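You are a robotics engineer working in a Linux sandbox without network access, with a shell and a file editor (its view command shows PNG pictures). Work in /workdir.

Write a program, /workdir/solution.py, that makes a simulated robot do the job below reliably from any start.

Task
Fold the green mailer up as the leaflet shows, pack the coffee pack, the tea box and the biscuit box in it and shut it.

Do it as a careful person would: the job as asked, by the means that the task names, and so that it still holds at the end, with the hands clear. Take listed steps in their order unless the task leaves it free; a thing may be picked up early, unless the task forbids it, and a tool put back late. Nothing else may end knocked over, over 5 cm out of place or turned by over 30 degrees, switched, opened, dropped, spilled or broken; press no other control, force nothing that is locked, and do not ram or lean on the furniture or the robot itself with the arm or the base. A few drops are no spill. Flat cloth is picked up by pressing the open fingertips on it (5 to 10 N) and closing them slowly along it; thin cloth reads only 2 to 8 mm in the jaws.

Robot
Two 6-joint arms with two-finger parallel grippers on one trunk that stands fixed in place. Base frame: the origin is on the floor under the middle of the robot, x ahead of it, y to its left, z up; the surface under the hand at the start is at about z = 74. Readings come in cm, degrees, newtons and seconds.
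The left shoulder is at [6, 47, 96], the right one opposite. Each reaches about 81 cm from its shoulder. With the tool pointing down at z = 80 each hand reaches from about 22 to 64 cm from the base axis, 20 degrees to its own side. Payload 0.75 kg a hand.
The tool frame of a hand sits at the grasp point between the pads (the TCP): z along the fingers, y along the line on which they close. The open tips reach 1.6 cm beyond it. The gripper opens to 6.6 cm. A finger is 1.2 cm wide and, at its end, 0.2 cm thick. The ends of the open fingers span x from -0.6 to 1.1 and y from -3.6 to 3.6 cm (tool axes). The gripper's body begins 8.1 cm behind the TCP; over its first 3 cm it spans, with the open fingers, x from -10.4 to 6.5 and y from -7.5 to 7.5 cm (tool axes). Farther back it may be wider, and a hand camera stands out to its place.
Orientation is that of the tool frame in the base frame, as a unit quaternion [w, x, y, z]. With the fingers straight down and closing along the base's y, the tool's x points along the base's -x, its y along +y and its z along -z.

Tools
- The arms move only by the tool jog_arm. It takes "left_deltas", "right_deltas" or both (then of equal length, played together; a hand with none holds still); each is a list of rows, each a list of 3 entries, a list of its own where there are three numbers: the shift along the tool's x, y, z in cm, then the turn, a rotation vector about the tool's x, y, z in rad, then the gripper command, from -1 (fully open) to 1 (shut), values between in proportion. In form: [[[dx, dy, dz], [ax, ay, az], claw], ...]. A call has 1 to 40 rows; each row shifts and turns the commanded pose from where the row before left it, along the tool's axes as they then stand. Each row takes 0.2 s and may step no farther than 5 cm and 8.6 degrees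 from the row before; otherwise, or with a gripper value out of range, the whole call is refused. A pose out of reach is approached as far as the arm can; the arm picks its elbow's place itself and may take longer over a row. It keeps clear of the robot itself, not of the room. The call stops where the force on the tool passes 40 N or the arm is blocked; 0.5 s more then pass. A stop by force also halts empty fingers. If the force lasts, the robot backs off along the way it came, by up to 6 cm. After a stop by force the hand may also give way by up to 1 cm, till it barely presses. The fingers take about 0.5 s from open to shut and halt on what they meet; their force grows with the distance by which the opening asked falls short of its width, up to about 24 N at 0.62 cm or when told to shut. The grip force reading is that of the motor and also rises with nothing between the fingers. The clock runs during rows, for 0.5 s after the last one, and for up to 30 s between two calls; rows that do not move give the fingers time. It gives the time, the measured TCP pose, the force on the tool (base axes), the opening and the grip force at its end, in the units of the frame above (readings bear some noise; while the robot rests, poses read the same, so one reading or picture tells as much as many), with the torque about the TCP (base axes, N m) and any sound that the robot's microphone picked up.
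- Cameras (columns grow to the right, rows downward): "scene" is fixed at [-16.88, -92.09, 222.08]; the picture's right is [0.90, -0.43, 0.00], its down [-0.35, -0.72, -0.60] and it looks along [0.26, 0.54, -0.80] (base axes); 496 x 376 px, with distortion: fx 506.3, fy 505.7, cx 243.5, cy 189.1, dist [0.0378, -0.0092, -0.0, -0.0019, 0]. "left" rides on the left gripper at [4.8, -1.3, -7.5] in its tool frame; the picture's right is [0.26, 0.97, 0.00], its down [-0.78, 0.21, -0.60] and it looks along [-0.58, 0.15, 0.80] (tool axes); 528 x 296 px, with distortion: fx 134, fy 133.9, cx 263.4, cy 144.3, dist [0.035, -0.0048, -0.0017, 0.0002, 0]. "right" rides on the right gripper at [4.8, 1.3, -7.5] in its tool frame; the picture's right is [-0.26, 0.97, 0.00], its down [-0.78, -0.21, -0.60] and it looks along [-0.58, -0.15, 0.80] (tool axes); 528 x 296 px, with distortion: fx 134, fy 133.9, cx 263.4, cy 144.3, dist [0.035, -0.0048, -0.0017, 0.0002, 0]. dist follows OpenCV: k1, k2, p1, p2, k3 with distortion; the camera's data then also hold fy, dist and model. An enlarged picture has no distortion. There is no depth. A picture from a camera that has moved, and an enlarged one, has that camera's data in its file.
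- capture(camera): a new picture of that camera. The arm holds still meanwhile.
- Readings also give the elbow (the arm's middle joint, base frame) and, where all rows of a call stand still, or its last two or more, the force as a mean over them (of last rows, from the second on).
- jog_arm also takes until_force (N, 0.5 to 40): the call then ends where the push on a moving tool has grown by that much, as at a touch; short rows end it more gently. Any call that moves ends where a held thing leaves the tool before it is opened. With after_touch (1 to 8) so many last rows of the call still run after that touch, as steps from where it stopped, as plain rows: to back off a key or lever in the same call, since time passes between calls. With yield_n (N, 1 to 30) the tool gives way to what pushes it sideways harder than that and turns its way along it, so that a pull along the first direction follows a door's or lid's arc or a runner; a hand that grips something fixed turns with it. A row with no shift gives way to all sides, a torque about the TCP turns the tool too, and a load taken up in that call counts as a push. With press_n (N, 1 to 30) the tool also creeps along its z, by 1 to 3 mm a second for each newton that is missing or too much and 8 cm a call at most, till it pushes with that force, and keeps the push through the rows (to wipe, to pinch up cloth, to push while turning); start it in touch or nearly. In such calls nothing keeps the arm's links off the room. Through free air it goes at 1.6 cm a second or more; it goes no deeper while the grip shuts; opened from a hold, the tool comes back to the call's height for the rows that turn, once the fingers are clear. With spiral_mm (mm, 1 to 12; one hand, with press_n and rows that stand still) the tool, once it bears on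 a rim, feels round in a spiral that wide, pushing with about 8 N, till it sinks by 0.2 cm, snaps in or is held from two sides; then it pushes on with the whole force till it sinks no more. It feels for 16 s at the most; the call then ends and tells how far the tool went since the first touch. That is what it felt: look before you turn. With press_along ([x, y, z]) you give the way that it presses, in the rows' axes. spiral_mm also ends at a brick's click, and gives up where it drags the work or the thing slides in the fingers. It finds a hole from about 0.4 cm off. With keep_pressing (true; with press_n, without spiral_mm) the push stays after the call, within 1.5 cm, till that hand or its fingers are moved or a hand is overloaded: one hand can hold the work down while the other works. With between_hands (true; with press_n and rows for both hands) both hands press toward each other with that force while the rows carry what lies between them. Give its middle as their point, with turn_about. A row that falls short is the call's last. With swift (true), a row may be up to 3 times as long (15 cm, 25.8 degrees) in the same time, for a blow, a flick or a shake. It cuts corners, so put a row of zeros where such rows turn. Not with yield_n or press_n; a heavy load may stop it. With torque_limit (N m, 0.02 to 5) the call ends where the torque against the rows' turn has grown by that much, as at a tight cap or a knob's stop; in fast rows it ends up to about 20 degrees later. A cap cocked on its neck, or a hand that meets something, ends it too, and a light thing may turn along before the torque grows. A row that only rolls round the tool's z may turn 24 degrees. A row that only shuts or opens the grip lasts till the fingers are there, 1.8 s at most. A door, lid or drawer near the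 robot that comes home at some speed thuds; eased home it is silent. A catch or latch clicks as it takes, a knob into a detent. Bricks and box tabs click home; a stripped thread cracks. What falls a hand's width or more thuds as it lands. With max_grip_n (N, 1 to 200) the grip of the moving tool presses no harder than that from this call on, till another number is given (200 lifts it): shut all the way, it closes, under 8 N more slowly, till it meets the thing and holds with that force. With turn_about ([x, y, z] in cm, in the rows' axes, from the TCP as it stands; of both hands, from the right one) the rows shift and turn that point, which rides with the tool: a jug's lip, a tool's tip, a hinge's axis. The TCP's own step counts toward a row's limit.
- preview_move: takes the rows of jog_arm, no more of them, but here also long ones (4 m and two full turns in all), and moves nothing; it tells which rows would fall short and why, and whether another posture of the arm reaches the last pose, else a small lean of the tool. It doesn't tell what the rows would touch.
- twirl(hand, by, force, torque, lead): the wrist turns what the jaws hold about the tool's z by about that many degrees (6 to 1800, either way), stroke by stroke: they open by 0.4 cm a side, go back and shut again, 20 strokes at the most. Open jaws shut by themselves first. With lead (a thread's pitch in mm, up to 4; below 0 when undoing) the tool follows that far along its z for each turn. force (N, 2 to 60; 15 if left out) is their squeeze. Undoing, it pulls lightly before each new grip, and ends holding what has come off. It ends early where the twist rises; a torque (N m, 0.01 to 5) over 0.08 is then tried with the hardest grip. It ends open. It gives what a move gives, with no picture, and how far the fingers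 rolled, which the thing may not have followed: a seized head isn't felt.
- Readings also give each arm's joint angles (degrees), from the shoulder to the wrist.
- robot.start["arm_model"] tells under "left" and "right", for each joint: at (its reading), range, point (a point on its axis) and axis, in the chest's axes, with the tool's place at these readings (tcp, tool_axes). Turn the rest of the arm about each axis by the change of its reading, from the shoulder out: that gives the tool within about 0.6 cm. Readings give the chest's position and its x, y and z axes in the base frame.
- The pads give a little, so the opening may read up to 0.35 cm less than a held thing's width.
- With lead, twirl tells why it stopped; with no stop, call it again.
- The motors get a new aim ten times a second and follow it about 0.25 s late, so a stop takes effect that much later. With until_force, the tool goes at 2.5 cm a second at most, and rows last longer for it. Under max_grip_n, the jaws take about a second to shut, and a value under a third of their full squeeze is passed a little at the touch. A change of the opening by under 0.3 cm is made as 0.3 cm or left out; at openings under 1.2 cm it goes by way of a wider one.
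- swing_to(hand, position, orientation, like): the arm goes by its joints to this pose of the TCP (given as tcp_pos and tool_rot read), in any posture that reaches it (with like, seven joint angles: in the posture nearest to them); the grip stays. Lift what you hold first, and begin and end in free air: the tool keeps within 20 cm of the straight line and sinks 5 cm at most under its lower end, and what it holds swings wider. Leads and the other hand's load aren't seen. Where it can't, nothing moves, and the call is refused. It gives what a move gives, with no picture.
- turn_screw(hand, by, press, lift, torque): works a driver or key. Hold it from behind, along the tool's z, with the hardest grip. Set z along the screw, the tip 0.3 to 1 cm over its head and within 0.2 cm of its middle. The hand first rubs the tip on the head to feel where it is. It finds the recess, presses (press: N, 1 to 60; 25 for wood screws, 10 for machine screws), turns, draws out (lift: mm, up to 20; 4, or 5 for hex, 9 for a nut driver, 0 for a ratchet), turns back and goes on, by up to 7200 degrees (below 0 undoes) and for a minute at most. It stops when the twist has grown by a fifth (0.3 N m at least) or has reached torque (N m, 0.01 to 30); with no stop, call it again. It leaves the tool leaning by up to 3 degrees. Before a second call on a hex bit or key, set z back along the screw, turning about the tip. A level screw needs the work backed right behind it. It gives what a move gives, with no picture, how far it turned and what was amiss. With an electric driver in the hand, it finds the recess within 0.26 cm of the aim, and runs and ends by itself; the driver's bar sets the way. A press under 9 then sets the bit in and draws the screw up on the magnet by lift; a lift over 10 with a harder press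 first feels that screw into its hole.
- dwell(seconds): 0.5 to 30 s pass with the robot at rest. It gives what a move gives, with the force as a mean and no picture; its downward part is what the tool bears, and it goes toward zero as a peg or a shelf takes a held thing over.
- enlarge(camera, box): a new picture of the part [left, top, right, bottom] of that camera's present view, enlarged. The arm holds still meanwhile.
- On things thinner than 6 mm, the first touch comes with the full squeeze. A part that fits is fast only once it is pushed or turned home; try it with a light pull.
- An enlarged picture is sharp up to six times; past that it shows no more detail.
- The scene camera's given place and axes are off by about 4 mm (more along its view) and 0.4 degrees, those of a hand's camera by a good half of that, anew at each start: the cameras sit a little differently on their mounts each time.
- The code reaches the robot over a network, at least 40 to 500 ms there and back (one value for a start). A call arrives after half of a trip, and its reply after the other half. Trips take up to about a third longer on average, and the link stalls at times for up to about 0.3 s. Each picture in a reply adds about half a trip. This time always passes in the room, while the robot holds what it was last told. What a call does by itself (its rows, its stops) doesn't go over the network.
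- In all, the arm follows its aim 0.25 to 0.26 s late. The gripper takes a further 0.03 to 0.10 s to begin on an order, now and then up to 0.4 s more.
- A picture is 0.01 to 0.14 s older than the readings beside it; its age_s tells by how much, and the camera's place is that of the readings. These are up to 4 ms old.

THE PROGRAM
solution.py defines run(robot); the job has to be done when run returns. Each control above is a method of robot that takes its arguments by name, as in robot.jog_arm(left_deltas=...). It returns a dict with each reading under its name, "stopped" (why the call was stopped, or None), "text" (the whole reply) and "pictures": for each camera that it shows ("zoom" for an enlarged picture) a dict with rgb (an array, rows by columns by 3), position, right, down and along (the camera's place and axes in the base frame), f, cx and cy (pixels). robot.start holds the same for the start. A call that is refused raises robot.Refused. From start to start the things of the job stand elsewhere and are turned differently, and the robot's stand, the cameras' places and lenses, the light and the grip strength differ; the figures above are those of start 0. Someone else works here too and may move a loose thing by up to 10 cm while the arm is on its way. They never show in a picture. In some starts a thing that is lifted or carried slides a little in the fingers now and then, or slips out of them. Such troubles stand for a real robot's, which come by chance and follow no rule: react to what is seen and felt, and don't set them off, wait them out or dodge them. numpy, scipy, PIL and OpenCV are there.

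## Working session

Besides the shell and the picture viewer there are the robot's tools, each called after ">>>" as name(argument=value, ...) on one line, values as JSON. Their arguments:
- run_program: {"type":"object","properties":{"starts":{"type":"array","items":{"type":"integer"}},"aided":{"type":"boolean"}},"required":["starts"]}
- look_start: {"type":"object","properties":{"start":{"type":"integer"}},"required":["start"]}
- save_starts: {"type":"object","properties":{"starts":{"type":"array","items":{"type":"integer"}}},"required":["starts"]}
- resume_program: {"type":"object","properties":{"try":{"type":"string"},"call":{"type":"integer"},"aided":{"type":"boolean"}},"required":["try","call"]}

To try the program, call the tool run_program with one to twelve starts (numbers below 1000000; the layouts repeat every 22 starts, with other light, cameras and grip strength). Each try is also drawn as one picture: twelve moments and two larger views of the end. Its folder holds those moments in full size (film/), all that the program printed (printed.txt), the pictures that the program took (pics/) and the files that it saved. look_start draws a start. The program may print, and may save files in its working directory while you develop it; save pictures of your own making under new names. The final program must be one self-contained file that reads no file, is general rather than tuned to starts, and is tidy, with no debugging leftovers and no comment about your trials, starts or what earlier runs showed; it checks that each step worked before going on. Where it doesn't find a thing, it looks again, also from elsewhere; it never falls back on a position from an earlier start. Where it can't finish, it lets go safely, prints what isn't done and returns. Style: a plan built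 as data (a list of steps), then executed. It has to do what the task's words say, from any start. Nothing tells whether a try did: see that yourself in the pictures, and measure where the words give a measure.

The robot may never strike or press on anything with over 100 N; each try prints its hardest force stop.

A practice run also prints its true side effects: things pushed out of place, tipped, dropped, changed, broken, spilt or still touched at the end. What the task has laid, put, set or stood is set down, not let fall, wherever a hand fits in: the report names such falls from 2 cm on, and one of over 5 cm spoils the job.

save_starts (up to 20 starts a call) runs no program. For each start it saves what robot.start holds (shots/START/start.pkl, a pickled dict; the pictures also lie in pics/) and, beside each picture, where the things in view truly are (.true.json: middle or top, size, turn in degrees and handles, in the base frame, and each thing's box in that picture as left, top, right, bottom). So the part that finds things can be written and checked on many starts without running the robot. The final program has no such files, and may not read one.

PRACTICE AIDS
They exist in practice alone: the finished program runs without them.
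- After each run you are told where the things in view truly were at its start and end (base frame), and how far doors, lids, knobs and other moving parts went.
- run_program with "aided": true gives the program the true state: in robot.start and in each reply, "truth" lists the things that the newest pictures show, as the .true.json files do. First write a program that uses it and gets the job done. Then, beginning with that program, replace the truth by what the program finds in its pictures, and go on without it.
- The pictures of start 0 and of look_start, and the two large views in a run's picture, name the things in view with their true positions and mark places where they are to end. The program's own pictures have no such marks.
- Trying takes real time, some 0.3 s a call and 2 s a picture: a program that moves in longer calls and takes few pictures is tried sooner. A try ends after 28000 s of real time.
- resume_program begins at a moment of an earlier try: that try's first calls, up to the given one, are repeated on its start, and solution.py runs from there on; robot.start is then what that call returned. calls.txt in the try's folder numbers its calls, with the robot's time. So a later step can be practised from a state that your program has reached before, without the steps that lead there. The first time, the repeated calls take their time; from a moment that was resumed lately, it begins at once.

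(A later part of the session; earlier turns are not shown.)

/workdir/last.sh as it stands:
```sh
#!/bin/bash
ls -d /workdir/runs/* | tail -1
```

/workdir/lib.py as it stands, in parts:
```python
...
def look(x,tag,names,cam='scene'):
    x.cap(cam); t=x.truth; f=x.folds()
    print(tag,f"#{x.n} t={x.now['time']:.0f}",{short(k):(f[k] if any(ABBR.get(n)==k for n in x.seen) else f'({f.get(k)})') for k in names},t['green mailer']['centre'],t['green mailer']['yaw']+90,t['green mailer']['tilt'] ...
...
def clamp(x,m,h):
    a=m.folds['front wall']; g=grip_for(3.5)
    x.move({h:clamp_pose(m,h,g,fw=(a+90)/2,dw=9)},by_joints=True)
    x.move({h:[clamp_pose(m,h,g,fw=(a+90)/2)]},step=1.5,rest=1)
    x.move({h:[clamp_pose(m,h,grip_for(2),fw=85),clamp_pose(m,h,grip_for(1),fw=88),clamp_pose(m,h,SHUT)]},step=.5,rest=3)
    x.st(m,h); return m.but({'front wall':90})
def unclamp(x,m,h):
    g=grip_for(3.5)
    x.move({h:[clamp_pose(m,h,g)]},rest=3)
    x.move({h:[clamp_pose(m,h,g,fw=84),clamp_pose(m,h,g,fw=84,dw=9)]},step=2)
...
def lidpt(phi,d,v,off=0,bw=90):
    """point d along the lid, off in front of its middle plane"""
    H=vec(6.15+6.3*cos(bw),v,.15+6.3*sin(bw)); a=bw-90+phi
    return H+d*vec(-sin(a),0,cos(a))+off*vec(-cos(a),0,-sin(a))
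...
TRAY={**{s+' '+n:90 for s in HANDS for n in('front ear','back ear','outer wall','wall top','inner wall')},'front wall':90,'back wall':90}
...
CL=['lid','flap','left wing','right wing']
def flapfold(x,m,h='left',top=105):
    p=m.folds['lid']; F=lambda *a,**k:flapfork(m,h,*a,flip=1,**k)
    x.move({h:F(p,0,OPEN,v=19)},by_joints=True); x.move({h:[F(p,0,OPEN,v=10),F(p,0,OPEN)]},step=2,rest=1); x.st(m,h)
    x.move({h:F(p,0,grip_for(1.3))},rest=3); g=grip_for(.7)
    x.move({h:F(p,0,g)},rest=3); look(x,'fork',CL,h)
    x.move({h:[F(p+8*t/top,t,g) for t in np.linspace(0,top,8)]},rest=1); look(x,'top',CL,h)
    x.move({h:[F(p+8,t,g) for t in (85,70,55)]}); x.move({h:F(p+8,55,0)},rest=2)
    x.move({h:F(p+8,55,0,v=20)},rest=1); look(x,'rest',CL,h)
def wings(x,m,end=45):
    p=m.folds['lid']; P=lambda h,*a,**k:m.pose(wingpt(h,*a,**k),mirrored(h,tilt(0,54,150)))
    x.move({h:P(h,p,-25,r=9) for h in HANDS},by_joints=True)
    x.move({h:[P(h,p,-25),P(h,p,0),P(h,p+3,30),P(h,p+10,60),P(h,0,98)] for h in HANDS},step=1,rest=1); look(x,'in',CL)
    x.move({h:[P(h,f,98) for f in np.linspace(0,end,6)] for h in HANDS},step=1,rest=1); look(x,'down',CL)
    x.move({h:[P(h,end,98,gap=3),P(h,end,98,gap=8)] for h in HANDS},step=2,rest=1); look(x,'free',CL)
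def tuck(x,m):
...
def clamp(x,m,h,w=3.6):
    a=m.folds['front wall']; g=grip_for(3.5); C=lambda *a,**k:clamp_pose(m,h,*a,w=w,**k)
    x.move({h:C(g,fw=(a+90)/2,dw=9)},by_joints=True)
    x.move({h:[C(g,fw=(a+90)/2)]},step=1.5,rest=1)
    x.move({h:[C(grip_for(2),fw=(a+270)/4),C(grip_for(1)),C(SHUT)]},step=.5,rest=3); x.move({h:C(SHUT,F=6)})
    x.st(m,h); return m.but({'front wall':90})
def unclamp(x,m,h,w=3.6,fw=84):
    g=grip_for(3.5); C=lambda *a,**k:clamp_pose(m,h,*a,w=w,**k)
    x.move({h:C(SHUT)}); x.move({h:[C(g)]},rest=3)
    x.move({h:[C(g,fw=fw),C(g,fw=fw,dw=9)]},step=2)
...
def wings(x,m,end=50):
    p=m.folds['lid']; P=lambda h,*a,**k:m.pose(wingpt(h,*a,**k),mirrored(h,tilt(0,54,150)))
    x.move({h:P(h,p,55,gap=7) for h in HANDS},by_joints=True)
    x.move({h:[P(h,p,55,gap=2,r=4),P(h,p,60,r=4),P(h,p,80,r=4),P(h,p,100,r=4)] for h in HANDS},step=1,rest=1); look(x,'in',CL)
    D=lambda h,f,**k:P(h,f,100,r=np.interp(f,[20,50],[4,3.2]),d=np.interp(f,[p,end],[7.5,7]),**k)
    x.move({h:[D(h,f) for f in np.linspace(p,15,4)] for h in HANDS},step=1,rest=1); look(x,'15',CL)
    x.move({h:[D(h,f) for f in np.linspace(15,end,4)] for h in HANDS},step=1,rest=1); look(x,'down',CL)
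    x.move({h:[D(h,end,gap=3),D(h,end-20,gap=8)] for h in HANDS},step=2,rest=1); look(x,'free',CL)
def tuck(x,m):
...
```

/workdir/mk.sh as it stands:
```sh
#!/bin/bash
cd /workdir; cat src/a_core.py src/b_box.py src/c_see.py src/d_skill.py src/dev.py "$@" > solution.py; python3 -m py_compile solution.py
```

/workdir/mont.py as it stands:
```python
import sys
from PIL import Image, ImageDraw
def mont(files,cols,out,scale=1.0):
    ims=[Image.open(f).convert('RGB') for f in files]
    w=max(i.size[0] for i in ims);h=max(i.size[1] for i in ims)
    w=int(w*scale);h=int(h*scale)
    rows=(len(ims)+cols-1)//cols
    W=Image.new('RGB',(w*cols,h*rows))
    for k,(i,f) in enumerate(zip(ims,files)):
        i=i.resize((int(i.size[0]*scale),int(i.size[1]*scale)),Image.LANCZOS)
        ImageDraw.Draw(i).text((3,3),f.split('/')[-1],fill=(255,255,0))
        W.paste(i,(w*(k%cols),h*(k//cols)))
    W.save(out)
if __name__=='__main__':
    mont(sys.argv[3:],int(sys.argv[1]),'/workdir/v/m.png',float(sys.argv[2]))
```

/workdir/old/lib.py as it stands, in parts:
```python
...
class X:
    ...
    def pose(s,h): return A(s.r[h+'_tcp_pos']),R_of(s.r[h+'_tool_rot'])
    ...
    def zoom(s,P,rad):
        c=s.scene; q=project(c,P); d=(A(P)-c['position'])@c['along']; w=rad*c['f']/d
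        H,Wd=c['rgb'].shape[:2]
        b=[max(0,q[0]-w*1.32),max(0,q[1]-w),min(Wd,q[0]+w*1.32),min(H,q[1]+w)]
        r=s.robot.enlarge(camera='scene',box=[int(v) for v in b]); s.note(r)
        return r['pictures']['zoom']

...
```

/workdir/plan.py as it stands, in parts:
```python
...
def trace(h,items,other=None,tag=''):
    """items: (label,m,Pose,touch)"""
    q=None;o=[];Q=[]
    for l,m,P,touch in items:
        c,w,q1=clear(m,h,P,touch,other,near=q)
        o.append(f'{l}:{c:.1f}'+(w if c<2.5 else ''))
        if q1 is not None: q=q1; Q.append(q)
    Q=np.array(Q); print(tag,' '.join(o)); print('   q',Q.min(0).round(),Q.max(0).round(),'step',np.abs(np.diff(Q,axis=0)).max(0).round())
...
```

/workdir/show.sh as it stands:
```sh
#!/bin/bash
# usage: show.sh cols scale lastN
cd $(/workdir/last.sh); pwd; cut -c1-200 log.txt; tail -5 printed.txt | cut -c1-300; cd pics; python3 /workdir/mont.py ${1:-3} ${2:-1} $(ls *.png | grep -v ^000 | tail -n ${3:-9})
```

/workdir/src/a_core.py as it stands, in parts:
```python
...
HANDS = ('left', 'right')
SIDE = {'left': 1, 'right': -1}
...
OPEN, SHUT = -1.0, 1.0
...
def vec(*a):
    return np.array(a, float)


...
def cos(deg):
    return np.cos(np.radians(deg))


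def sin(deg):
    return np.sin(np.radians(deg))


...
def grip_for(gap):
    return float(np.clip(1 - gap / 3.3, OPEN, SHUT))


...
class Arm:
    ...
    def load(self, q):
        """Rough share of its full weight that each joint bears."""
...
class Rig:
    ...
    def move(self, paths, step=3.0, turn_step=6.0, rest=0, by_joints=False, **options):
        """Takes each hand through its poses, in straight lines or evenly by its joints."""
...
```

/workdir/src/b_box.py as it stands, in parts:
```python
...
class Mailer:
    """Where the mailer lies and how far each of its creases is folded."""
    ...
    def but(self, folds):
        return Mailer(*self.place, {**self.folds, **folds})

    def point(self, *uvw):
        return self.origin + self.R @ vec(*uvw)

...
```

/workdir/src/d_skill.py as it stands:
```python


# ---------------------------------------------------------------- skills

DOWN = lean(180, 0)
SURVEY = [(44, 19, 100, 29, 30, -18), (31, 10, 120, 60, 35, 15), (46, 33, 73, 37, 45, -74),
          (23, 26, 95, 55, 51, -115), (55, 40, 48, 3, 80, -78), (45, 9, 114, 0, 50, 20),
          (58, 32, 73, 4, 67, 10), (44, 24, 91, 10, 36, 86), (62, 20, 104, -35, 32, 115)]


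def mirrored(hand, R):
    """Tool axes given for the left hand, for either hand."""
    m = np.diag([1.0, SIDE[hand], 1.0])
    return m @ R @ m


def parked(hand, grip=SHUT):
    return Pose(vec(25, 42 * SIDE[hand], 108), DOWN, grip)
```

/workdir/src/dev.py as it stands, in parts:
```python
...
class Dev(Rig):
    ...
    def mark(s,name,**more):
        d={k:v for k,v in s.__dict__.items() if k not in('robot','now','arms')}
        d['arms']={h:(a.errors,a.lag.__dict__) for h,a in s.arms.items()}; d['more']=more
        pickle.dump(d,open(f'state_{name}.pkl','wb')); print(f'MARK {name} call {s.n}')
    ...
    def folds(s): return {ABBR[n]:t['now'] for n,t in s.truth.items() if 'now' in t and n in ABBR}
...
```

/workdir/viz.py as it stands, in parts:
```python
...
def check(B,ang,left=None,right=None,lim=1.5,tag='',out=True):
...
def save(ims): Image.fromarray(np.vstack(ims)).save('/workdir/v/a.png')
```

>>> resume_program(try="048_start5", call=345, aided=true)

```text
start 5: the program ran to its end; ended at 897 s after 54 calls; force stops 0; side effects: none; picture: runs/049_start5/film.png
truly, at the start (base frame, cm): green mailer middle [28.8, 5.4, 74.1], turned -80.0 degrees; coffee pack middle [33.4, 35.1, 75.6], turned -163.0 degrees; green mailer inside top [29.2, 5.5, 74.3], turned -80.0 degrees; tea box middle [45.6, 30.5, 75.5], turned -164.0 degrees; biscuit box middle [27.5, -37.1, 75.3], turned -123.0 degrees; green mailer right outer wall middle [31.1, -7.9, 74.1], turned to 0.0 degrees (shut 90.0, open 0.0); green mailer right back ear middle [40.0, -5.6, 74.1], turned to 0.0 degrees (shut 90.0, open 0.0); green mailer right wall top middle [31.7, -11.3, 74.1], turned to 0.0 degrees (shut 90.0, open 0.0); green mailer right inner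 wall middle [32.3, -14.7, 74.1], turned to 0.0 degrees (shut 90.0, open 0.0); green mailer right front ear middle [22.0, -8.7, 74.1], turned to -0.0 degrees (shut 90.0, open 0.0); green mailer back wall middle [38.0, 7.0, 74.1], turned to -0.0 degrees (shut 90.0, open 0.0); green mailer right lid wing middle [49.1, -2.8, 74.1], turned to 0.0 degrees (shut 90.0, open 0.0); green mailer front wall middle [19.7, 3.9, 74.1], turned to 0.0 degrees (shut 90.0, open 0.0); green mailer left back ear middle [35.7, 19.5, 74.1], turned to 0.0 degrees (shut 90.0, open 0.0); green mailer lid middle [47.0, 8.5, 74.1], turned to -0.0 degrees (shut 90.0, open 0.0); green mailer left inner wall middle [25.4, 25.5, 74.1], turned to 0.0 degrees (shut 90.0, open 0.0)
truly, at the end (base frame, cm): green mailer middle [31.4, 0.8, 74.1], turned -91.0 degrees; coffee pack middle [30.0, 1.3, 75.9], turned 91.0 degrees; green mailer inside top [31.8, 0.8, 74.3], turned -91.0 degrees; tea box middle [29.9, 7.5, 75.8], turned 90.0 degrees; biscuit box middle [31.2, -4.9, 75.6], turned -90.0 degrees; green mailer right lid wing middle [37.7, -10.4, 86.6], turned to 31.5 degrees (shut 90.0, open 0.0); green mailer left lid wing middle [37.4, 11.4, 86.8], turned to 53.3 degrees (shut 90.0, open 0.0); green mailer left wall top middle [31.6, 10.9, 80.5], turned to 88.8 degrees (shut 90.0, open 0.0); green mailer right wall top middle [31.3, -9.2, 80.5], turned to 90.0 degrees (shut 90.0, open 0.0); green mailer left outer wall middle [31.6, 11.2, 77.3], turned to 89.6 degrees (shut 90.0, open 0.0); green mailer right outer wall middle [31.3, -9.5, 77.3], turned to 89.6 degrees (shut 90.0, open 0.0); green mailer left inner wall middle [31.6, 10.5, 77.4], turned to 90.5 degrees (shut 90.0, open 0.0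); green mailer right inner wall middle [31.3, -8.8, 77.4], turned to 89.4 degrees (shut 90.0, open 0.0); green mailer lid middle [39.0, 0.7, 86.2], turned to -16.5 degrees (shut 90.0, open 0.0); green mailer back wall middle [37.5, 0.8, 77.3], turned to 91.2 degrees (shut 90.0, open 0.0); green mailer tuck flap middle [38.9, 0.7, 94.2], turned to 52.0 degrees (shut 90.0, open 0.0)
truly, parts that move: green mailer right outer wall turns from 90 (shut) to 0 (open) degrees: 0 at the start, 0 to 89.6 on the way, 89.6 at the end; green mailer right back ear turns from 90 (shut) to 0 (open) degrees: 0 at the start, 0 to 89.6 on the way, 89.5 at the end; green mailer right wall top turns from 90 (shut) to 0 (open) degrees: 0 at the start, 0 to 90.1 on the way, 90 at the end; green mailer right inner wall turns from 90 (shut) to 0 (open) degrees: 0 at the start, 0 to 89.4 on the way, 89.4 at the end; green mailer right front ear turns from 90 (shut) to 0 (open) degrees: -0 at the start, -0 to 89.6 on the way, 89.6 at the end; green mailer back wall turns from 90 (shut) to 0 (open) degrees: -0 at the start, -0 to 91.2 on the way, 91.2 at the end; green mailer right lid wing turns from 90 (shut) to 0 (open) degrees: 0 at the start, 0 to 65.8 on the way, 31.5 at the end; green mailer front wall turns from 90 (shut) to 0 (open) degrees: 0 at the start, 0 to 90.8 on the way, 89.6 at the end
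```

```bash
cd /workdir && ./show.sh 4 0.8 12 | sed "s/'//g"
```

```text
/workdir/runs/049_start5
 #349 r tip=[-6.13 -4.03  4.37] goal=[-6.15 -4.    4.45] F=[ 5.  3. 10.] w=0.23
 #351 l tip=[13.27  7.01 19.77] goal=[13.18  7.   19.67] F=[-4.  3.  2.] w=6.57
fork #354 t=795 {LID: -27.0, FLAP: -0.4, LW: -0.6, RW: (16.0)} [39.9, 0.3, 74.2] 0.0 0
top #356 t=802 {LID: -20.5, FLAP: 103.4, LW: -8.2, RW: (16.0)} [39.9, 0.3, 74.1] 0.0 0
rest #360 t=809 {LID: -23.4, FLAP: (52.9), LW: 1.1, RW: (16.0)} [39.9, 0.3, 74.1] 0.0 0
50 #364 t=823 {LID: (-23.4), FLAP: (52.9), LW: 36.5, RW: (16.0)} [39.9, 0.3, 74.3] 0.0 2
top #366 t=825 {LID: -28.2, FLAP: 52.7, LW: 106.3, RW: (16.0)} [39.9, 0.2, 74.1] 0.0 0
rest #368 t=828 {LID: (-28.2), FLAP: (52.7), LW: 53.4, RW: (16.0)} [39.9, 0.2, 74.1] 0.0 0
 #377 l tip=[-6.12  3.77  4.36] goal=[-6.15  4.    4.45] F=[ 6. -7. 12.] w=0.23
50 #380 t=862 {LID: -15.9, FLAP: 52.6, LW: (53.4), RW: 44.5} [39.8, 0.3, 74.2] 0.0 1
top #382 t=865 {LID: -8.0, FLAP: 52.6, LW: (53.4), RW: 65.8} [40.8, 1.4, 74.5] 7.0 3
rest #384 t=867 {LID: -16.6, FLAP: (52.6), LW: 53.3, RW: 31.5} [40.3, 1.0, 74.1] 4.0 0
MARK creased call 389
in #392 t=890 {LID: -9.9, FLAP: 52.3, LW: 54.3, RW: 40.5} [36.5, 0.8, 74.2] 0.0 0
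15 #394 t=892 {LID: -7.5, FLAP: 52.2, LW: 53.5, RW: 35.8} [32.9, 0.8, 74.2] -1.0 0
down #396 t=894 {LID: -11.3, FLAP: 52.0, LW: 53.3, RW: 38.9} [31.5, 0.8, 74.1] -1.0 0
free #398 t=896 {LID: -16.5, FLAP: 52.0, LW: 53.3, RW: 31.5} [31.4, 0.8, 74.1] -1.0 0
MARK wings call 399
Traceback (most recent call last):
  File "solution.py", line 694, in run
    try: main(Dev(robot))
         ~~~~^^^^^^^^^^^^
  File "solution.py", line 1031, in main
    m=m.but(x.folds()); x.mark(wings,m=m.place); assert m.folds[lid]>15
                                                          ^^^^^^^^^^^^^^^^^
AssertionError
```

View /workdir/v/m.png

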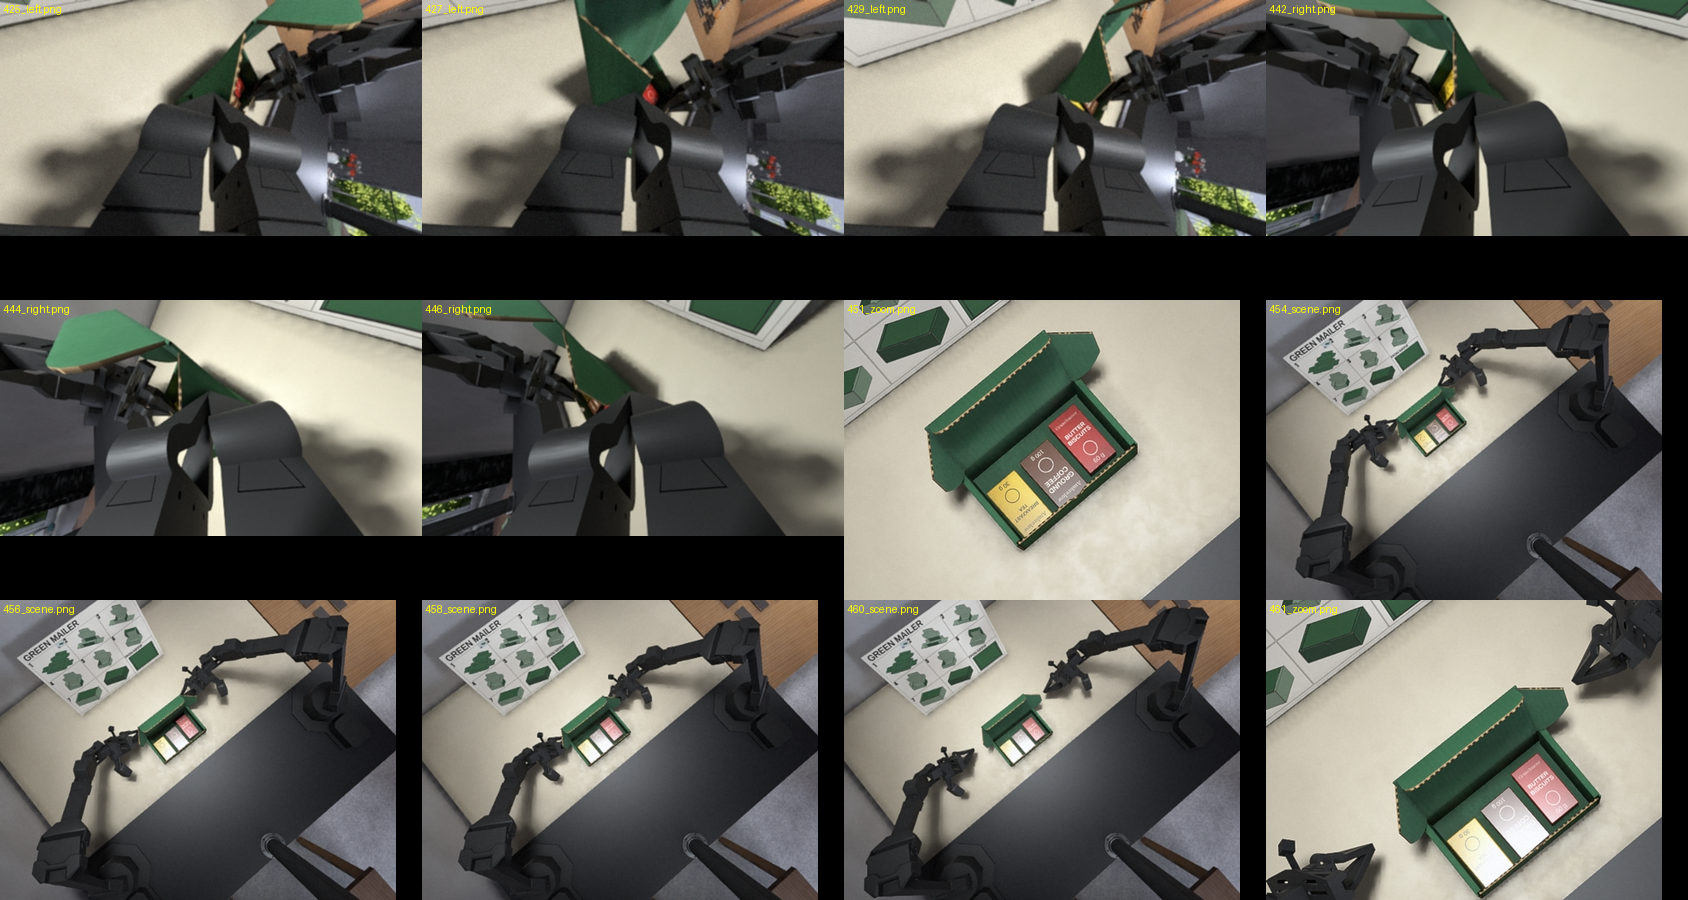

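```bash
cd /workdir && cat >> lib.py <<'EOF'
def wingfork(m,h,phi,psi,g=SHUT,diag=38,d=7.5,r=2.8,back=0,flip=0):
    s=SIDE[h]; L=vec(-sin(phi),0,cos(phi)); f=vec(-cos(phi),0,-sin(phi)); E=s*Y*cos(psi)+f*sin(psi)
    b=cos(diag)*L+sin(diag)*E; xx=(cos(diag)*E-sin(diag)*L)*(-1 if flip else 1)
    return m.pose(lidpt(phi,d,s*9.18)+r*E+b*back,np.column_stack([xx,np.cross(-b,xx),-b]),g)
EOF
cat > t1.py <<'EOF'
exec(open('/workdir/plan.py').read())
K=[(-23,0,OPEN,5),(-23,0,OPEN,0),(-23,0,.9,0),(-15,30,.9,0),(-8,60,.9,0),(0,88,.9,0),(20,88,.9,0),(40,88,.9,0),(40,88,.6,0),(40,88,.6,5)]
for X0 in (38,40):
  m=Mailer(X0,0,0,TRAY)
  for diag in (30,38,50):
    for flip in (0,1):
        o=[]
        for p,w,g,b in K:
            mm=m.but({'lid':p,'flap':52,'left wing':w,'right wing':w}); o.append(((p,w),mm,wingfork(m,'left',p,w,g,diag,back=b,flip=flip),['left wing']))
        trace('left',o,None,(X0,diag,flip))
m=Mailer(40,0,0,{**TRAY,'lid':30,'flap':52,'left wing':88,'right wing':88})
check(m,{},wingfork(m,'left',30,88),wingfork(m,'right',30,88))
EOF
time python3 t1.py
```

```text
(38, 30, 0) (-23, 0):4.8 (-23, 0):3.4 (-23, 0):2.5fing+-LID (-15, 30):2.1fing--FLAP (-8, 60):0.5fing--FLAP (0, 88):-0.1fing--FLAP (20, 88):-0.1fing--FLAP (40, 88):-0.1fing--FLAP (40, 88):-0.1fing--FLAP (40, 88):-0.0cam-plate
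   q [ 24.  22.  56. -93.  40. -65.] [ 80.  45. 114.  37.  89. 143.] step [12. 17. 25. 36. 29. 55.]
(38, 30, 1) (-23, 0):4.9 (-23, 0):3.5 (-23, 0):2.7 (-15, 30):2.7 (-8, 60):-9.0reach (0, 88):-9.0reach (20, 88):0.3fing+-FLAP (40, 88):0.3fing+-FLAP (40, 88):0.3fing+-FLAP (40, 88):-2.5d405-plate
   q [ 23.  26.  57.  26. -68. 114.] [ 81.  44. 114. 111.  88. 144.] step [ 32.  18.  25.  84. 100.  30.]
(38, 38, 0) (-23, 0):5.6 (-23, 0):3.6 (-23, 0):2.8 (-15, 30):2.8 (-8, 60):1.5fing--FLAP (0, 88):0.5fing--FLAP (20, 88):0.5fing--FLAP (40, 88):-0.6wrist-plate (40, 88):-0.6wrist-plate (40, 88):-0.5wrist-plate
   q [ 21.  19.  66. -98.  28. -72.] [ 82.  42. 114.  45.  82. 149.] step [14. 18. 26. 47. 33. 72.]
(38, 38, 1) (-23, 0):5.6 (-23, 0):3.7 (-23, 0):3.0 (-15, 30):3.0 (-8, 60):-9.0reach (0, 88):-9.0reach (20, 88):1.2fing+-FLAP (40, 88):-1.0wrist-plate (40, 88):-1.0wrist-plate (40, 88):-2.5d405-plate
   q [ 21.  24.  67.  36. -75. 107.] [ 82.  42. 114.  99.  82. 149.] step [36. 18. 26. 63. 95. 27.]
(38, 50, 0) (-23, 0):6.1 (-23, 0):3.9 (-23, 0):3.2 (-15, 30):3.2 (-8, 60):2.2singular (0, 88):1.9fing--FLAP (20, 88):1.9fing--FLAP (40, 88):-2.5wrist-plate (40, 88):-2.5wrist-plate (40, 88):-2.5body-plate
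   q [  17.   16.   78.   56.  -87. -114.] [ 83.  47. 113. 130.  76. -23.] step [17. 19. 27. 70. 45. 44.]
(38, 50, 1) (-23, 0):6.1 (-23, 0):4.0 (-23, 0):3.2 (-15, 30):3.2 (-8, 60):2.1singular (0, 88):2.6 (20, 88):2.6 (40, 88):-2.5wrist-plate (40, 88):-2.5wrist-plate (40, 88):-2.5body-plate
   q [ 17.  16.  79.  56. -87.  69.] [ 83.  48. 114. 127.  76. 157.] step [18. 19. 27. 66. 44. 40.]
(40, 30, 0) (-23, 0):3.8 (-23, 0):3.4 (-23, 0):2.5fing+-LID (-15, 30):2.1fing--FLAP (-8, 60):0.5fing--FLAP (0, 88):-0.1fing--FLAP (20, 88):-0.1fing--FLAP (40, 88):-0.1fing--FLAP (40, 88):-0.1fing--FLAP (40, 88):0.9fing--FLAP
   q [ 23.  24.  45. -95.  41. -64.] [ 77.  49. 113.  37.  93. 142.] step [11. 19. 29. 38. 30. 54.]
(40, 30, 1) (-23, 0):3.9 (-23, 0):3.5 (-23, 0):2.7 (-15, 30):2.7 (-8, 60):-9.0reach (0, 88):-9.0reach (20, 88):0.3fing+-FLAP (40, 88):0.3fing+-FLAP (40, 88):0.3fing+-FLAP (40, 88):-1.2d405-plate
   q [ 22.  27.  47.  26. -66. 112.] [ 78.  49. 113. 110.  93. 144.] step [ 31.  19.  29.  85. 101.  32.]
(40, 38, 0) (-23, 0):4.7 (-23, 0):3.6 (-23, 0):2.8 (-15, 30):2.8 (-8, 60):1.5fing--FLAP (0, 88):0.5fing--FLAP (20, 88):0.5fing--FLAP (40, 88):-0.2wrist-plate (40, 88):-0.2wrist-plate (40, 88):-0.2wrist-plate
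   q [  20.   21.   58. -101.   29.  -70.] [ 79.  46. 113.  44.  85. 148.] step [13. 19. 29. 44. 34. 68.]
(40, 38, 1) (-23, 0):4.7 (-23, 0):3.7 (-23, 0):3.0 (-15, 30):3.0 (-8, 60):-9.0reach (0, 88):-9.0reach (20, 88):1.2fing+-FLAP (40, 88):-0.6wrist-plate (40, 88):-0.6wrist-plate (40, 88):-1.1d405-plate
   q [ 20.  27.  59.  35. -74. 109.] [ 79.  46. 113.  98.  85. 149.] step [34. 19. 29. 63. 95. 25.]
(40, 50, 0) (-23, 0):5.4 (-23, 0):3.9 (-23, 0):3.2 (-15, 30):3.2 (-8, 60):2.1singular (0, 88):1.9fing--FLAP (20, 88):1.9fing--FLAP (40, 88):-2.5wrist-plate (40, 88):-2.5wrist-plate (40, 88):-2.5wrist-plate
   q [  17.   18.   71.   55.  -85. -123.] [ 80.  48. 110. 138.  78. -24.] step [16. 20. 29. 80. 47. 55.]
(40, 50, 1) (-23, 0):5.4 (-23, 0):4.0 (-23, 0):3.2 (-15, 30):3.2 (-8, 60):2.1singular (0, 88):2.6 (20, 88):2.6 (40, 88):-2.5wrist-plate (40, 88):-2.5wrist-plate (40, 88):-2.5wrist-plate
   q [ 16.  18.  72.  55. -86.  60.] [ 80.  48. 110. 135.  78. 157.] step [17. 20. 29. 76. 46. 51.]
 l:q=[ 69.  34. 109.  87. -59. -42.]; l.fing+-FLAP 1.3; l.fing+-LW -0.1; l.fing--FLAP 0.5; l.fing--LW -0.1; r:q=[ 69.  34. 109.  87. -59. -42.]; r.fing+-FLAP 0.5; r.fing+-RW -0.1; r.fing--FLAP 1.3; r.fing--RW -0.1; HH (3.9, 'rail', 'rail')
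real	0m2.306s
user	0m2.184s
sys	0m0.201s
```

```bash
cd /workdir && cat > t1.py <<'EOF'
exec(open('/workdir/plan.py').read())
g=grip_for(.7)
K=[(-23,0,OPEN,6),(-23,0,OPEN,0),(-23,0,g,0),(-20,20,g,0),(-20,40,g,0),(-20,60,g,0),(-20,80,g,0),(-20,100,g,0),(-20,115,g,0),(-20,55,0,0),(-20,55,0,5)]
m=Mailer(40,0,0,TRAY)
for diag in (80,90,100):
    for flip in (0,1):
        o=[]
        for p,w,g,b in K:
            mm=m.but({'lid':p,'flap':52,'left wing':w,'right wing':w}); o.append((w,mm,wingfork(m,'left',p,w,g,diag,d=7.3,r=2.3,back=b,flip=flip),['left wing']))
        trace('left',o,None,(diag,flip))
m=m.but({'lid':-20,'flap':52,'left wing':105,'right wing':55})
for fl in (0,1):
  check(m,{},wingfork(m,'left',-20,115,g,90,flip=fl),wingfork(m,'right',-20,55,g,90,flip=fl))
  check(m,{},wingfork(m,'left',-20,70,g,90,flip=fl),wingfork(m,'right',-20,70,g,90,flip=fl))
EOF
time python3 t1.py; grep -n enlarge runs/049_start5/calls.txt
```

```text
(80, 0) 0:4.9 0:4.3 0:3.0 20:3.0 40:3.0 60:-9.0reach 80:-9.0reach 100:2.9 115:2.6 55:3.5 55:4.5
   q [  11.   14.   67.    9.  -79. -143.] [ 63.  48. 129. 145.  79.   7.] step [ 28.  26.  52. 107.  96.  82.]
(80, 1) 0:4.5 0:3.5 0:3.0 20:3.0 40:3.0 60:-9.0reach 80:-9.0reach 100:2.9 115:2.6 55:-9.0reach 55:-9.0reach
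   q [ 11.  26.  68.  88. -79.  37.] [ 64.  49. 119. 146.  79. 113.] step [29. 13. 31. 39. 97. 76.]
(90, 0) 0:3.2 0:3.7 0:3.1 20:3.1 40:3.1 60:3.1 80:3.2 100:3.0 115:2.7 55:3.6 55:6.4
   q [ 10.  20.  70. -82. -84. -69.] [ 65.  51. 133. 106. -43.  60.] step [20. 24. 53. 95. 39. 75.]
(90, 1) 0:1.5d405-table 0:1.5d405-table 0:1.5d405-table 20:3.1 40:3.1 60:-9.0reach 80:-9.0reach 100:-9.0reach 115:-9.0reach 55:-9.0reach 55:-9.0reach
   q [  10.   30.   92.  -81.  -84. -154.] [  35.   50.  122.  -22.  -51. -121.] step [11. 12. 20. 33. 15. 17.]
(100, 0) 0:1.8joint 0:2.8 0:2.8 20:3.0 40:3.0 60:3.0 80:2.8 100:2.9 115:2.6 55:3.5 55:4.3
   q [ 11.  28.  71. -72. -91. -63.] [ 66.  54. 134.  97. -59.  54.] step [20. 21. 52. 84. 26. 69.]
(100, 1) 0:-1.2d405-table 0:-0.2d405-table 0:-0.2d405-table 20:1.2d405-table 40:2.5joint 60:-9.0reach 80:-9.0reach 100:-9.0reach 115:-9.0reach 55:-9.0reach 55:-9.0reach
   q [  12.   36.   94.  -72.  -91. -160.] [  36.   54.  122.  -14.  -66. -127.] step [11. 11. 19. 31. 11. 17.]
 l:q=[ 65.  51.  70. -73.  83. 111.]; l.fing+-LW 0.6; r:q=[ 45.  26. 123.  11. -44.   6.]; HH (6.6, 'rail', 'fing+')
 l:q=[ 54.  27. 118.  48. -44. -20.]; l.fing--LW -0.0; r:q=[ 54.  27. 118.  48. -44. -20.]; r.fing--RW 0.1; HH (99,)
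 l:q=[ 66.  51.  70. -73.  82. -69.]; l.fing--LW 0.6; l.d405-FW 0.5; r:q=UNREACH; HH (6.6, 'rail', 'fing-')
 l:q=[ 54.  28. 118.  48. -44. 161.]; l.fing+-LW -0.0; r:q=[ 54.  28. 118.  48. -44. 161.]; r.fing+-RW 0.1; HH (99,)
345:345 771.9 s enlarge
389:389 879.0 s enlarge
399:399 896.7 s enlarge
real	0m1.960s
user	0m1.994s
sys	0m0.143s
```

```bash
cd /workdir && cat >> lib.py <<'EOF'
def crease(x,m,top=112):
    p=m.folds['lid']; g=grip_for(.7)
    W=lambda a,b,g,back=0:{h:[wingfork(m,h,p,w,g,90,d=7.3,r=2.3,back=back) for w in ws] for h,ws in zip(HANDS,(a,b))}
    x.move(W([0],[8],OPEN,7),by_joints=True); x.move(W([0],[8],OPEN),step=2,rest=1)
    x.move(W([0],[8],grip_for(1.3)),rest=3); x.move(W([0],[8],g),rest=3); look(x,'fork',CL)
    A=[15,30,45,60]; x.move(W(A,A,g),rest=1); look(x,'60',CL)
    x.move(W([75,90,100,top],[55],g),rest=1); look(x,'left',CL)
    x.move(W([90,75,60,55,55,55,55],[55,55,60,75,90,100,top],g),rest=1); look(x,'right',CL)
    x.move(W([55],[90,75,60,55],g)); x.move(W([55],[55],0),rest=2); x.move(W([55],[55],0,7),rest=1); look(x,'rest',CL)
EOF
cat > e.py <<'EOF'
def main(x):
    m=Mailer(*x.load('/workdir/runs/048_start5/state_packed.pkl')['m']); m=m.but(x.folds()); x.n=345
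    clamp(x,m,'right',4.3)
    flapfold(x,m,top=120); m=m.but(x.folds())
    unclamp(x,m,'right',4.3,90); x.move({h:parked(h) for h in HANDS},by_joints=True); x.mark('flap',m=m.place)
    crease(x,m)
    x.move({h:parked(h) for h in HANDS},by_joints=True); x.zoom(m.point(0,0,8),20)
    m=m.but(x.folds()); x.mark('creased',m=m.place); assert min(m.folds['left wing'],m.folds['right wing'])>45
    wings(x,m); x.zoom(m.point(0,0,8),20)
    m=m.but(x.folds()); x.mark('wings',m=m.place); assert m.folds['lid']>15
    tuck(x,m); x.move({h:parked(h) for h in HANDS},by_joints=True); x.zoom(m.point(0,0,8),20); look(x,'end',CL)
EOF
./mk.sh lib.py e.py
```

```text
(no output)
```

>>> resume_program(try="048_start5", call=345, aided=true)

```text
start 5: the program ran to its end; ended at 876 s after 46 calls; force stops 0; side effects: none; picture: runs/050_start5/film.png
truly, at the start (base frame, cm): green mailer middle [28.8, 5.4, 74.1], turned -80.0 degrees; coffee pack middle [33.4, 35.1, 75.6], turned -163.0 degrees; green mailer inside top [29.2, 5.5, 74.3], turned -80.0 degrees; tea box middle [45.6, 30.5, 75.5], turned -164.0 degrees; biscuit box middle [27.5, -37.1, 75.3], turned -123.0 degrees; green mailer right outer wall middle [31.1, -7.9, 74.1], turned to 0.0 degrees (shut 90.0, open 0.0); green mailer right back ear middle [40.0, -5.6, 74.1], turned to 0.0 degrees (shut 90.0, open 0.0); green mailer right wall top middle [31.7, -11.3, 74.1], turned to 0.0 degrees (shut 90.0, open 0.0); green mailer right inner wall middle [32.3, -14.7, 74.1], turned to 0.0 degrees (shut 90.0, open 0.0); green mailer right front ear middle [22.0, -8.7, 74.1], turned to -0.0 degrees (shut 90.0, open 0.0); green mailer back wall middle [38.0, 7.0, 74.1], turned to -0.0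 degrees (shut 90.0, open 0.0); green mailer right lid wing middle [49.1, -2.8, 74.1], turned to 0.0 degrees (shut 90.0, open 0.0); green mailer front wall middle [19.7, 3.9, 74.1], turned to 0.0 degrees (shut 90.0, open 0.0); green mailer left back ear middle [35.7, 19.5, 74.1], turned to 0.0 degrees (shut 90.0, open 0.0); green mailer lid middle [47.0, 8.5, 74.1], turned to -0.0 degrees (shut 90.0, open 0.0); green mailer left inner wall middle [25.4, 25.5, 74.1], turned to 0.0 degrees (shut 90.0, open 0.0)
truly, at the end (base frame, cm): green mailer middle [39.8, 1.1, 74.1], turned -90.0 degrees; coffee pack middle [38.2, 1.5, 75.9], turned 91.0 degrees; green mailer inside top [40.2, 1.1, 74.3], turned -90.0 degrees; tea box middle [38.0, 7.7, 75.8], turned 90.0 degrees; biscuit box middle [39.6, -4.7, 75.6], turned -89.0 degrees; green mailer left wall top middle [39.7, 11.1, 80.5], turned to 88.6 degrees (shut 90.0, open 0.0); green mailer right wall top middle [39.8, -8.9, 80.5], turned to 89.9 degrees (shut 90.0, open 0.0); green mailer left outer wall middle [39.7, 11.5, 77.3], turned to 89.6 degrees (shut 90.0, open 0.0); green mailer right outer wall middle [39.8, -9.2, 77.3], turned to 89.6 degrees (shut 90.0, open 0.0); green mailer left inner wall middle [39.7, 10.8, 77.4], turned to 90.8 degrees (shut 90.0, open 0.0); green mailer right front ear middle [36.4, -8.9, 77.2], turned to 89.5 degrees (shut 90.0, open 0.0); green mailer left lid wing middle [47.2, 11.7, 86.7], turned to 55.6 degrees (shut 90.0, open 0.0); green mailer right inner wall middle [39.8, -8.5, 77.4], turned to 89.5 degrees (shut 90.0, open 0.0); green mailer left back ear middle [43.1, 11.1, 77.2], turned to 89.5 degrees (shut 90.0, open 0.0); green mailer right lid wing middle [47.4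, -9.5, 86.6], turned to 50.6 degrees (shut 90.0, open 0.0); green mailer front wall middle [33.6, 1.1, 77.3], turned to 89.5 degrees (shut 90.0, open 0.0)
truly, parts that move: green mailer right outer wall turns from 90 (shut) to 0 (open) degrees: 0 at the start, 0 to 89.6 on the way, 89.6 at the end; green mailer right back ear turns from 90 (shut) to 0 (open) degrees: 0 at the start, 0 to 0 on the way, 0 at the end; green mailer right wall top turns from 90 (shut) to 0 (open) degrees: 0 at the start, 0 to 90.1 on the way, 89.9 at the end; green mailer right inner wall turns from 90 (shut) to 0 (open) degrees: 0 at the start, 0 to 89.5 on the way, 89.5 at the end; green mailer right front ear turns from 90 (shut) to 0 (open) degrees: -0 at the start, -0 to 89.5 on the way, 89.5 at the end; green mailer back wall turns from 90 (shut) to 0 (open) degrees: -0 at the start, -0 to 90.9 on the way, 90.2 at the end; green mailer right lid wing turns from 90 (shut) to 0 (open) degrees: 0 at the start, 0 to 99.7 on the way, 50.6 at the end; green mailer front wall turns from 90 (shut) to 0 (open) degrees: 0 at the start, 0 to 89.6 on the way, 89.5 at the end
```

```bash
cd /workdir && ./show.sh 4 0.8 12 | sed "s/'//g"
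```

```text
/workdir/runs/050_start5
 #349 r tip=[-6.18 -4.03  4.39] goal=[-6.15 -4.    4.45] F=[2. 2. 9.] w=0.23
 #351 l tip=[13.23  7.04 19.71] goal=[13.18  7.   19.67] F=[-9.  3.  2.] w=6.57
fork #354 t=795 {LID: -27.0, FLAP: -0.4, LW: -0.6, RW: (16.0)} [39.9, 0.4, 74.1] -1.0 0
top #356 t=802 {LID: -21.5, FLAP: 105.9, LW: -8.3, RW: (16.0)} [39.9, 0.4, 74.1] -1.0 0
rest #360 t=809 {LID: -23.4, FLAP: (54.1), LW: 0.8, RW: (16.0)} [39.9, 0.3, 74.1] -1.0 0
MARK flap call 364
fork #369 t=833 {LID: -26.3, FLAP: 54.0, LW: 1.2, RW: 13.7} [39.9, 0.5, 74.1] 0.0 0
60 #371 t=837 {LID: -22.8, FLAP: 53.7, LW: 46.3, RW: 51.2} [39.6, 0.4, 74.2] 2.0 0
left #373 t=841 {LID: -23.7, FLAP: 53.7, LW: 101.8, RW: 46.9} [39.7, 0.4, 74.1] -1.0 0
right #375 t=846 {LID: -24.2, FLAP: 53.7, LW: 52.5, RW: 99.7} [39.7, 1.1, 74.1] 0.0 0
rest #379 t=852 {LID: -24.5, FLAP: 53.7, LW: 51.8, RW: 47.7} [39.8, 1.1, 74.1] 0.0 0
MARK creased call 381
in #384 t=868 {LID: -29.5, FLAP: 53.7, LW: 103.4, RW: 92.4} [39.8, 1.1, 74.1] 0.0 0
15 #386 t=871 {LID: -29.8, FLAP: (53.7), LW: 55.6, RW: 50.6} [39.8, 1.1, 74.1] 0.0 0
down #388 t=873 {LID: (-29.8), FLAP: (53.7), LW: 55.6, RW: 50.6} [39.8, 1.1, 74.1] 0.0 0
free #390 t=875 {LID: -29.8, FLAP: (53.7), LW: 55.6, RW: 50.6} [39.8, 1.1, 74.1] 0.0 0
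MARK wings call 391
Traceback (most recent call last):
  File "solution.py", line 694, in run
    try: main(Dev(robot))
         ~~~~^^^^^^^^^^^^
  File "solution.py", line 1044, in main
    m=m.but(x.folds()); x.mark(wings,m=m.place); assert m.folds[lid]>15
                                                          ^^^^^^^^^^^^^^^^^
AssertionError
```

```bash
cd /workdir && python3 - <<'EOF'
from PIL import Image
import glob
f=sorted(glob.glob('runs/050_start5/pics/*scene.png'))[-9:]
W=Image.new('RGB',(1500,900))
for i,k in enumerate((0,1,2,3,5,6)):
    W.paste(Image.open(f[k]).crop((150,70,300,205)).resize((500,450),Image.LANCZOS),(500*(i%3),450*(i//3)))
W.save('v/m.png')
EOF
```

```text
(no output)
```

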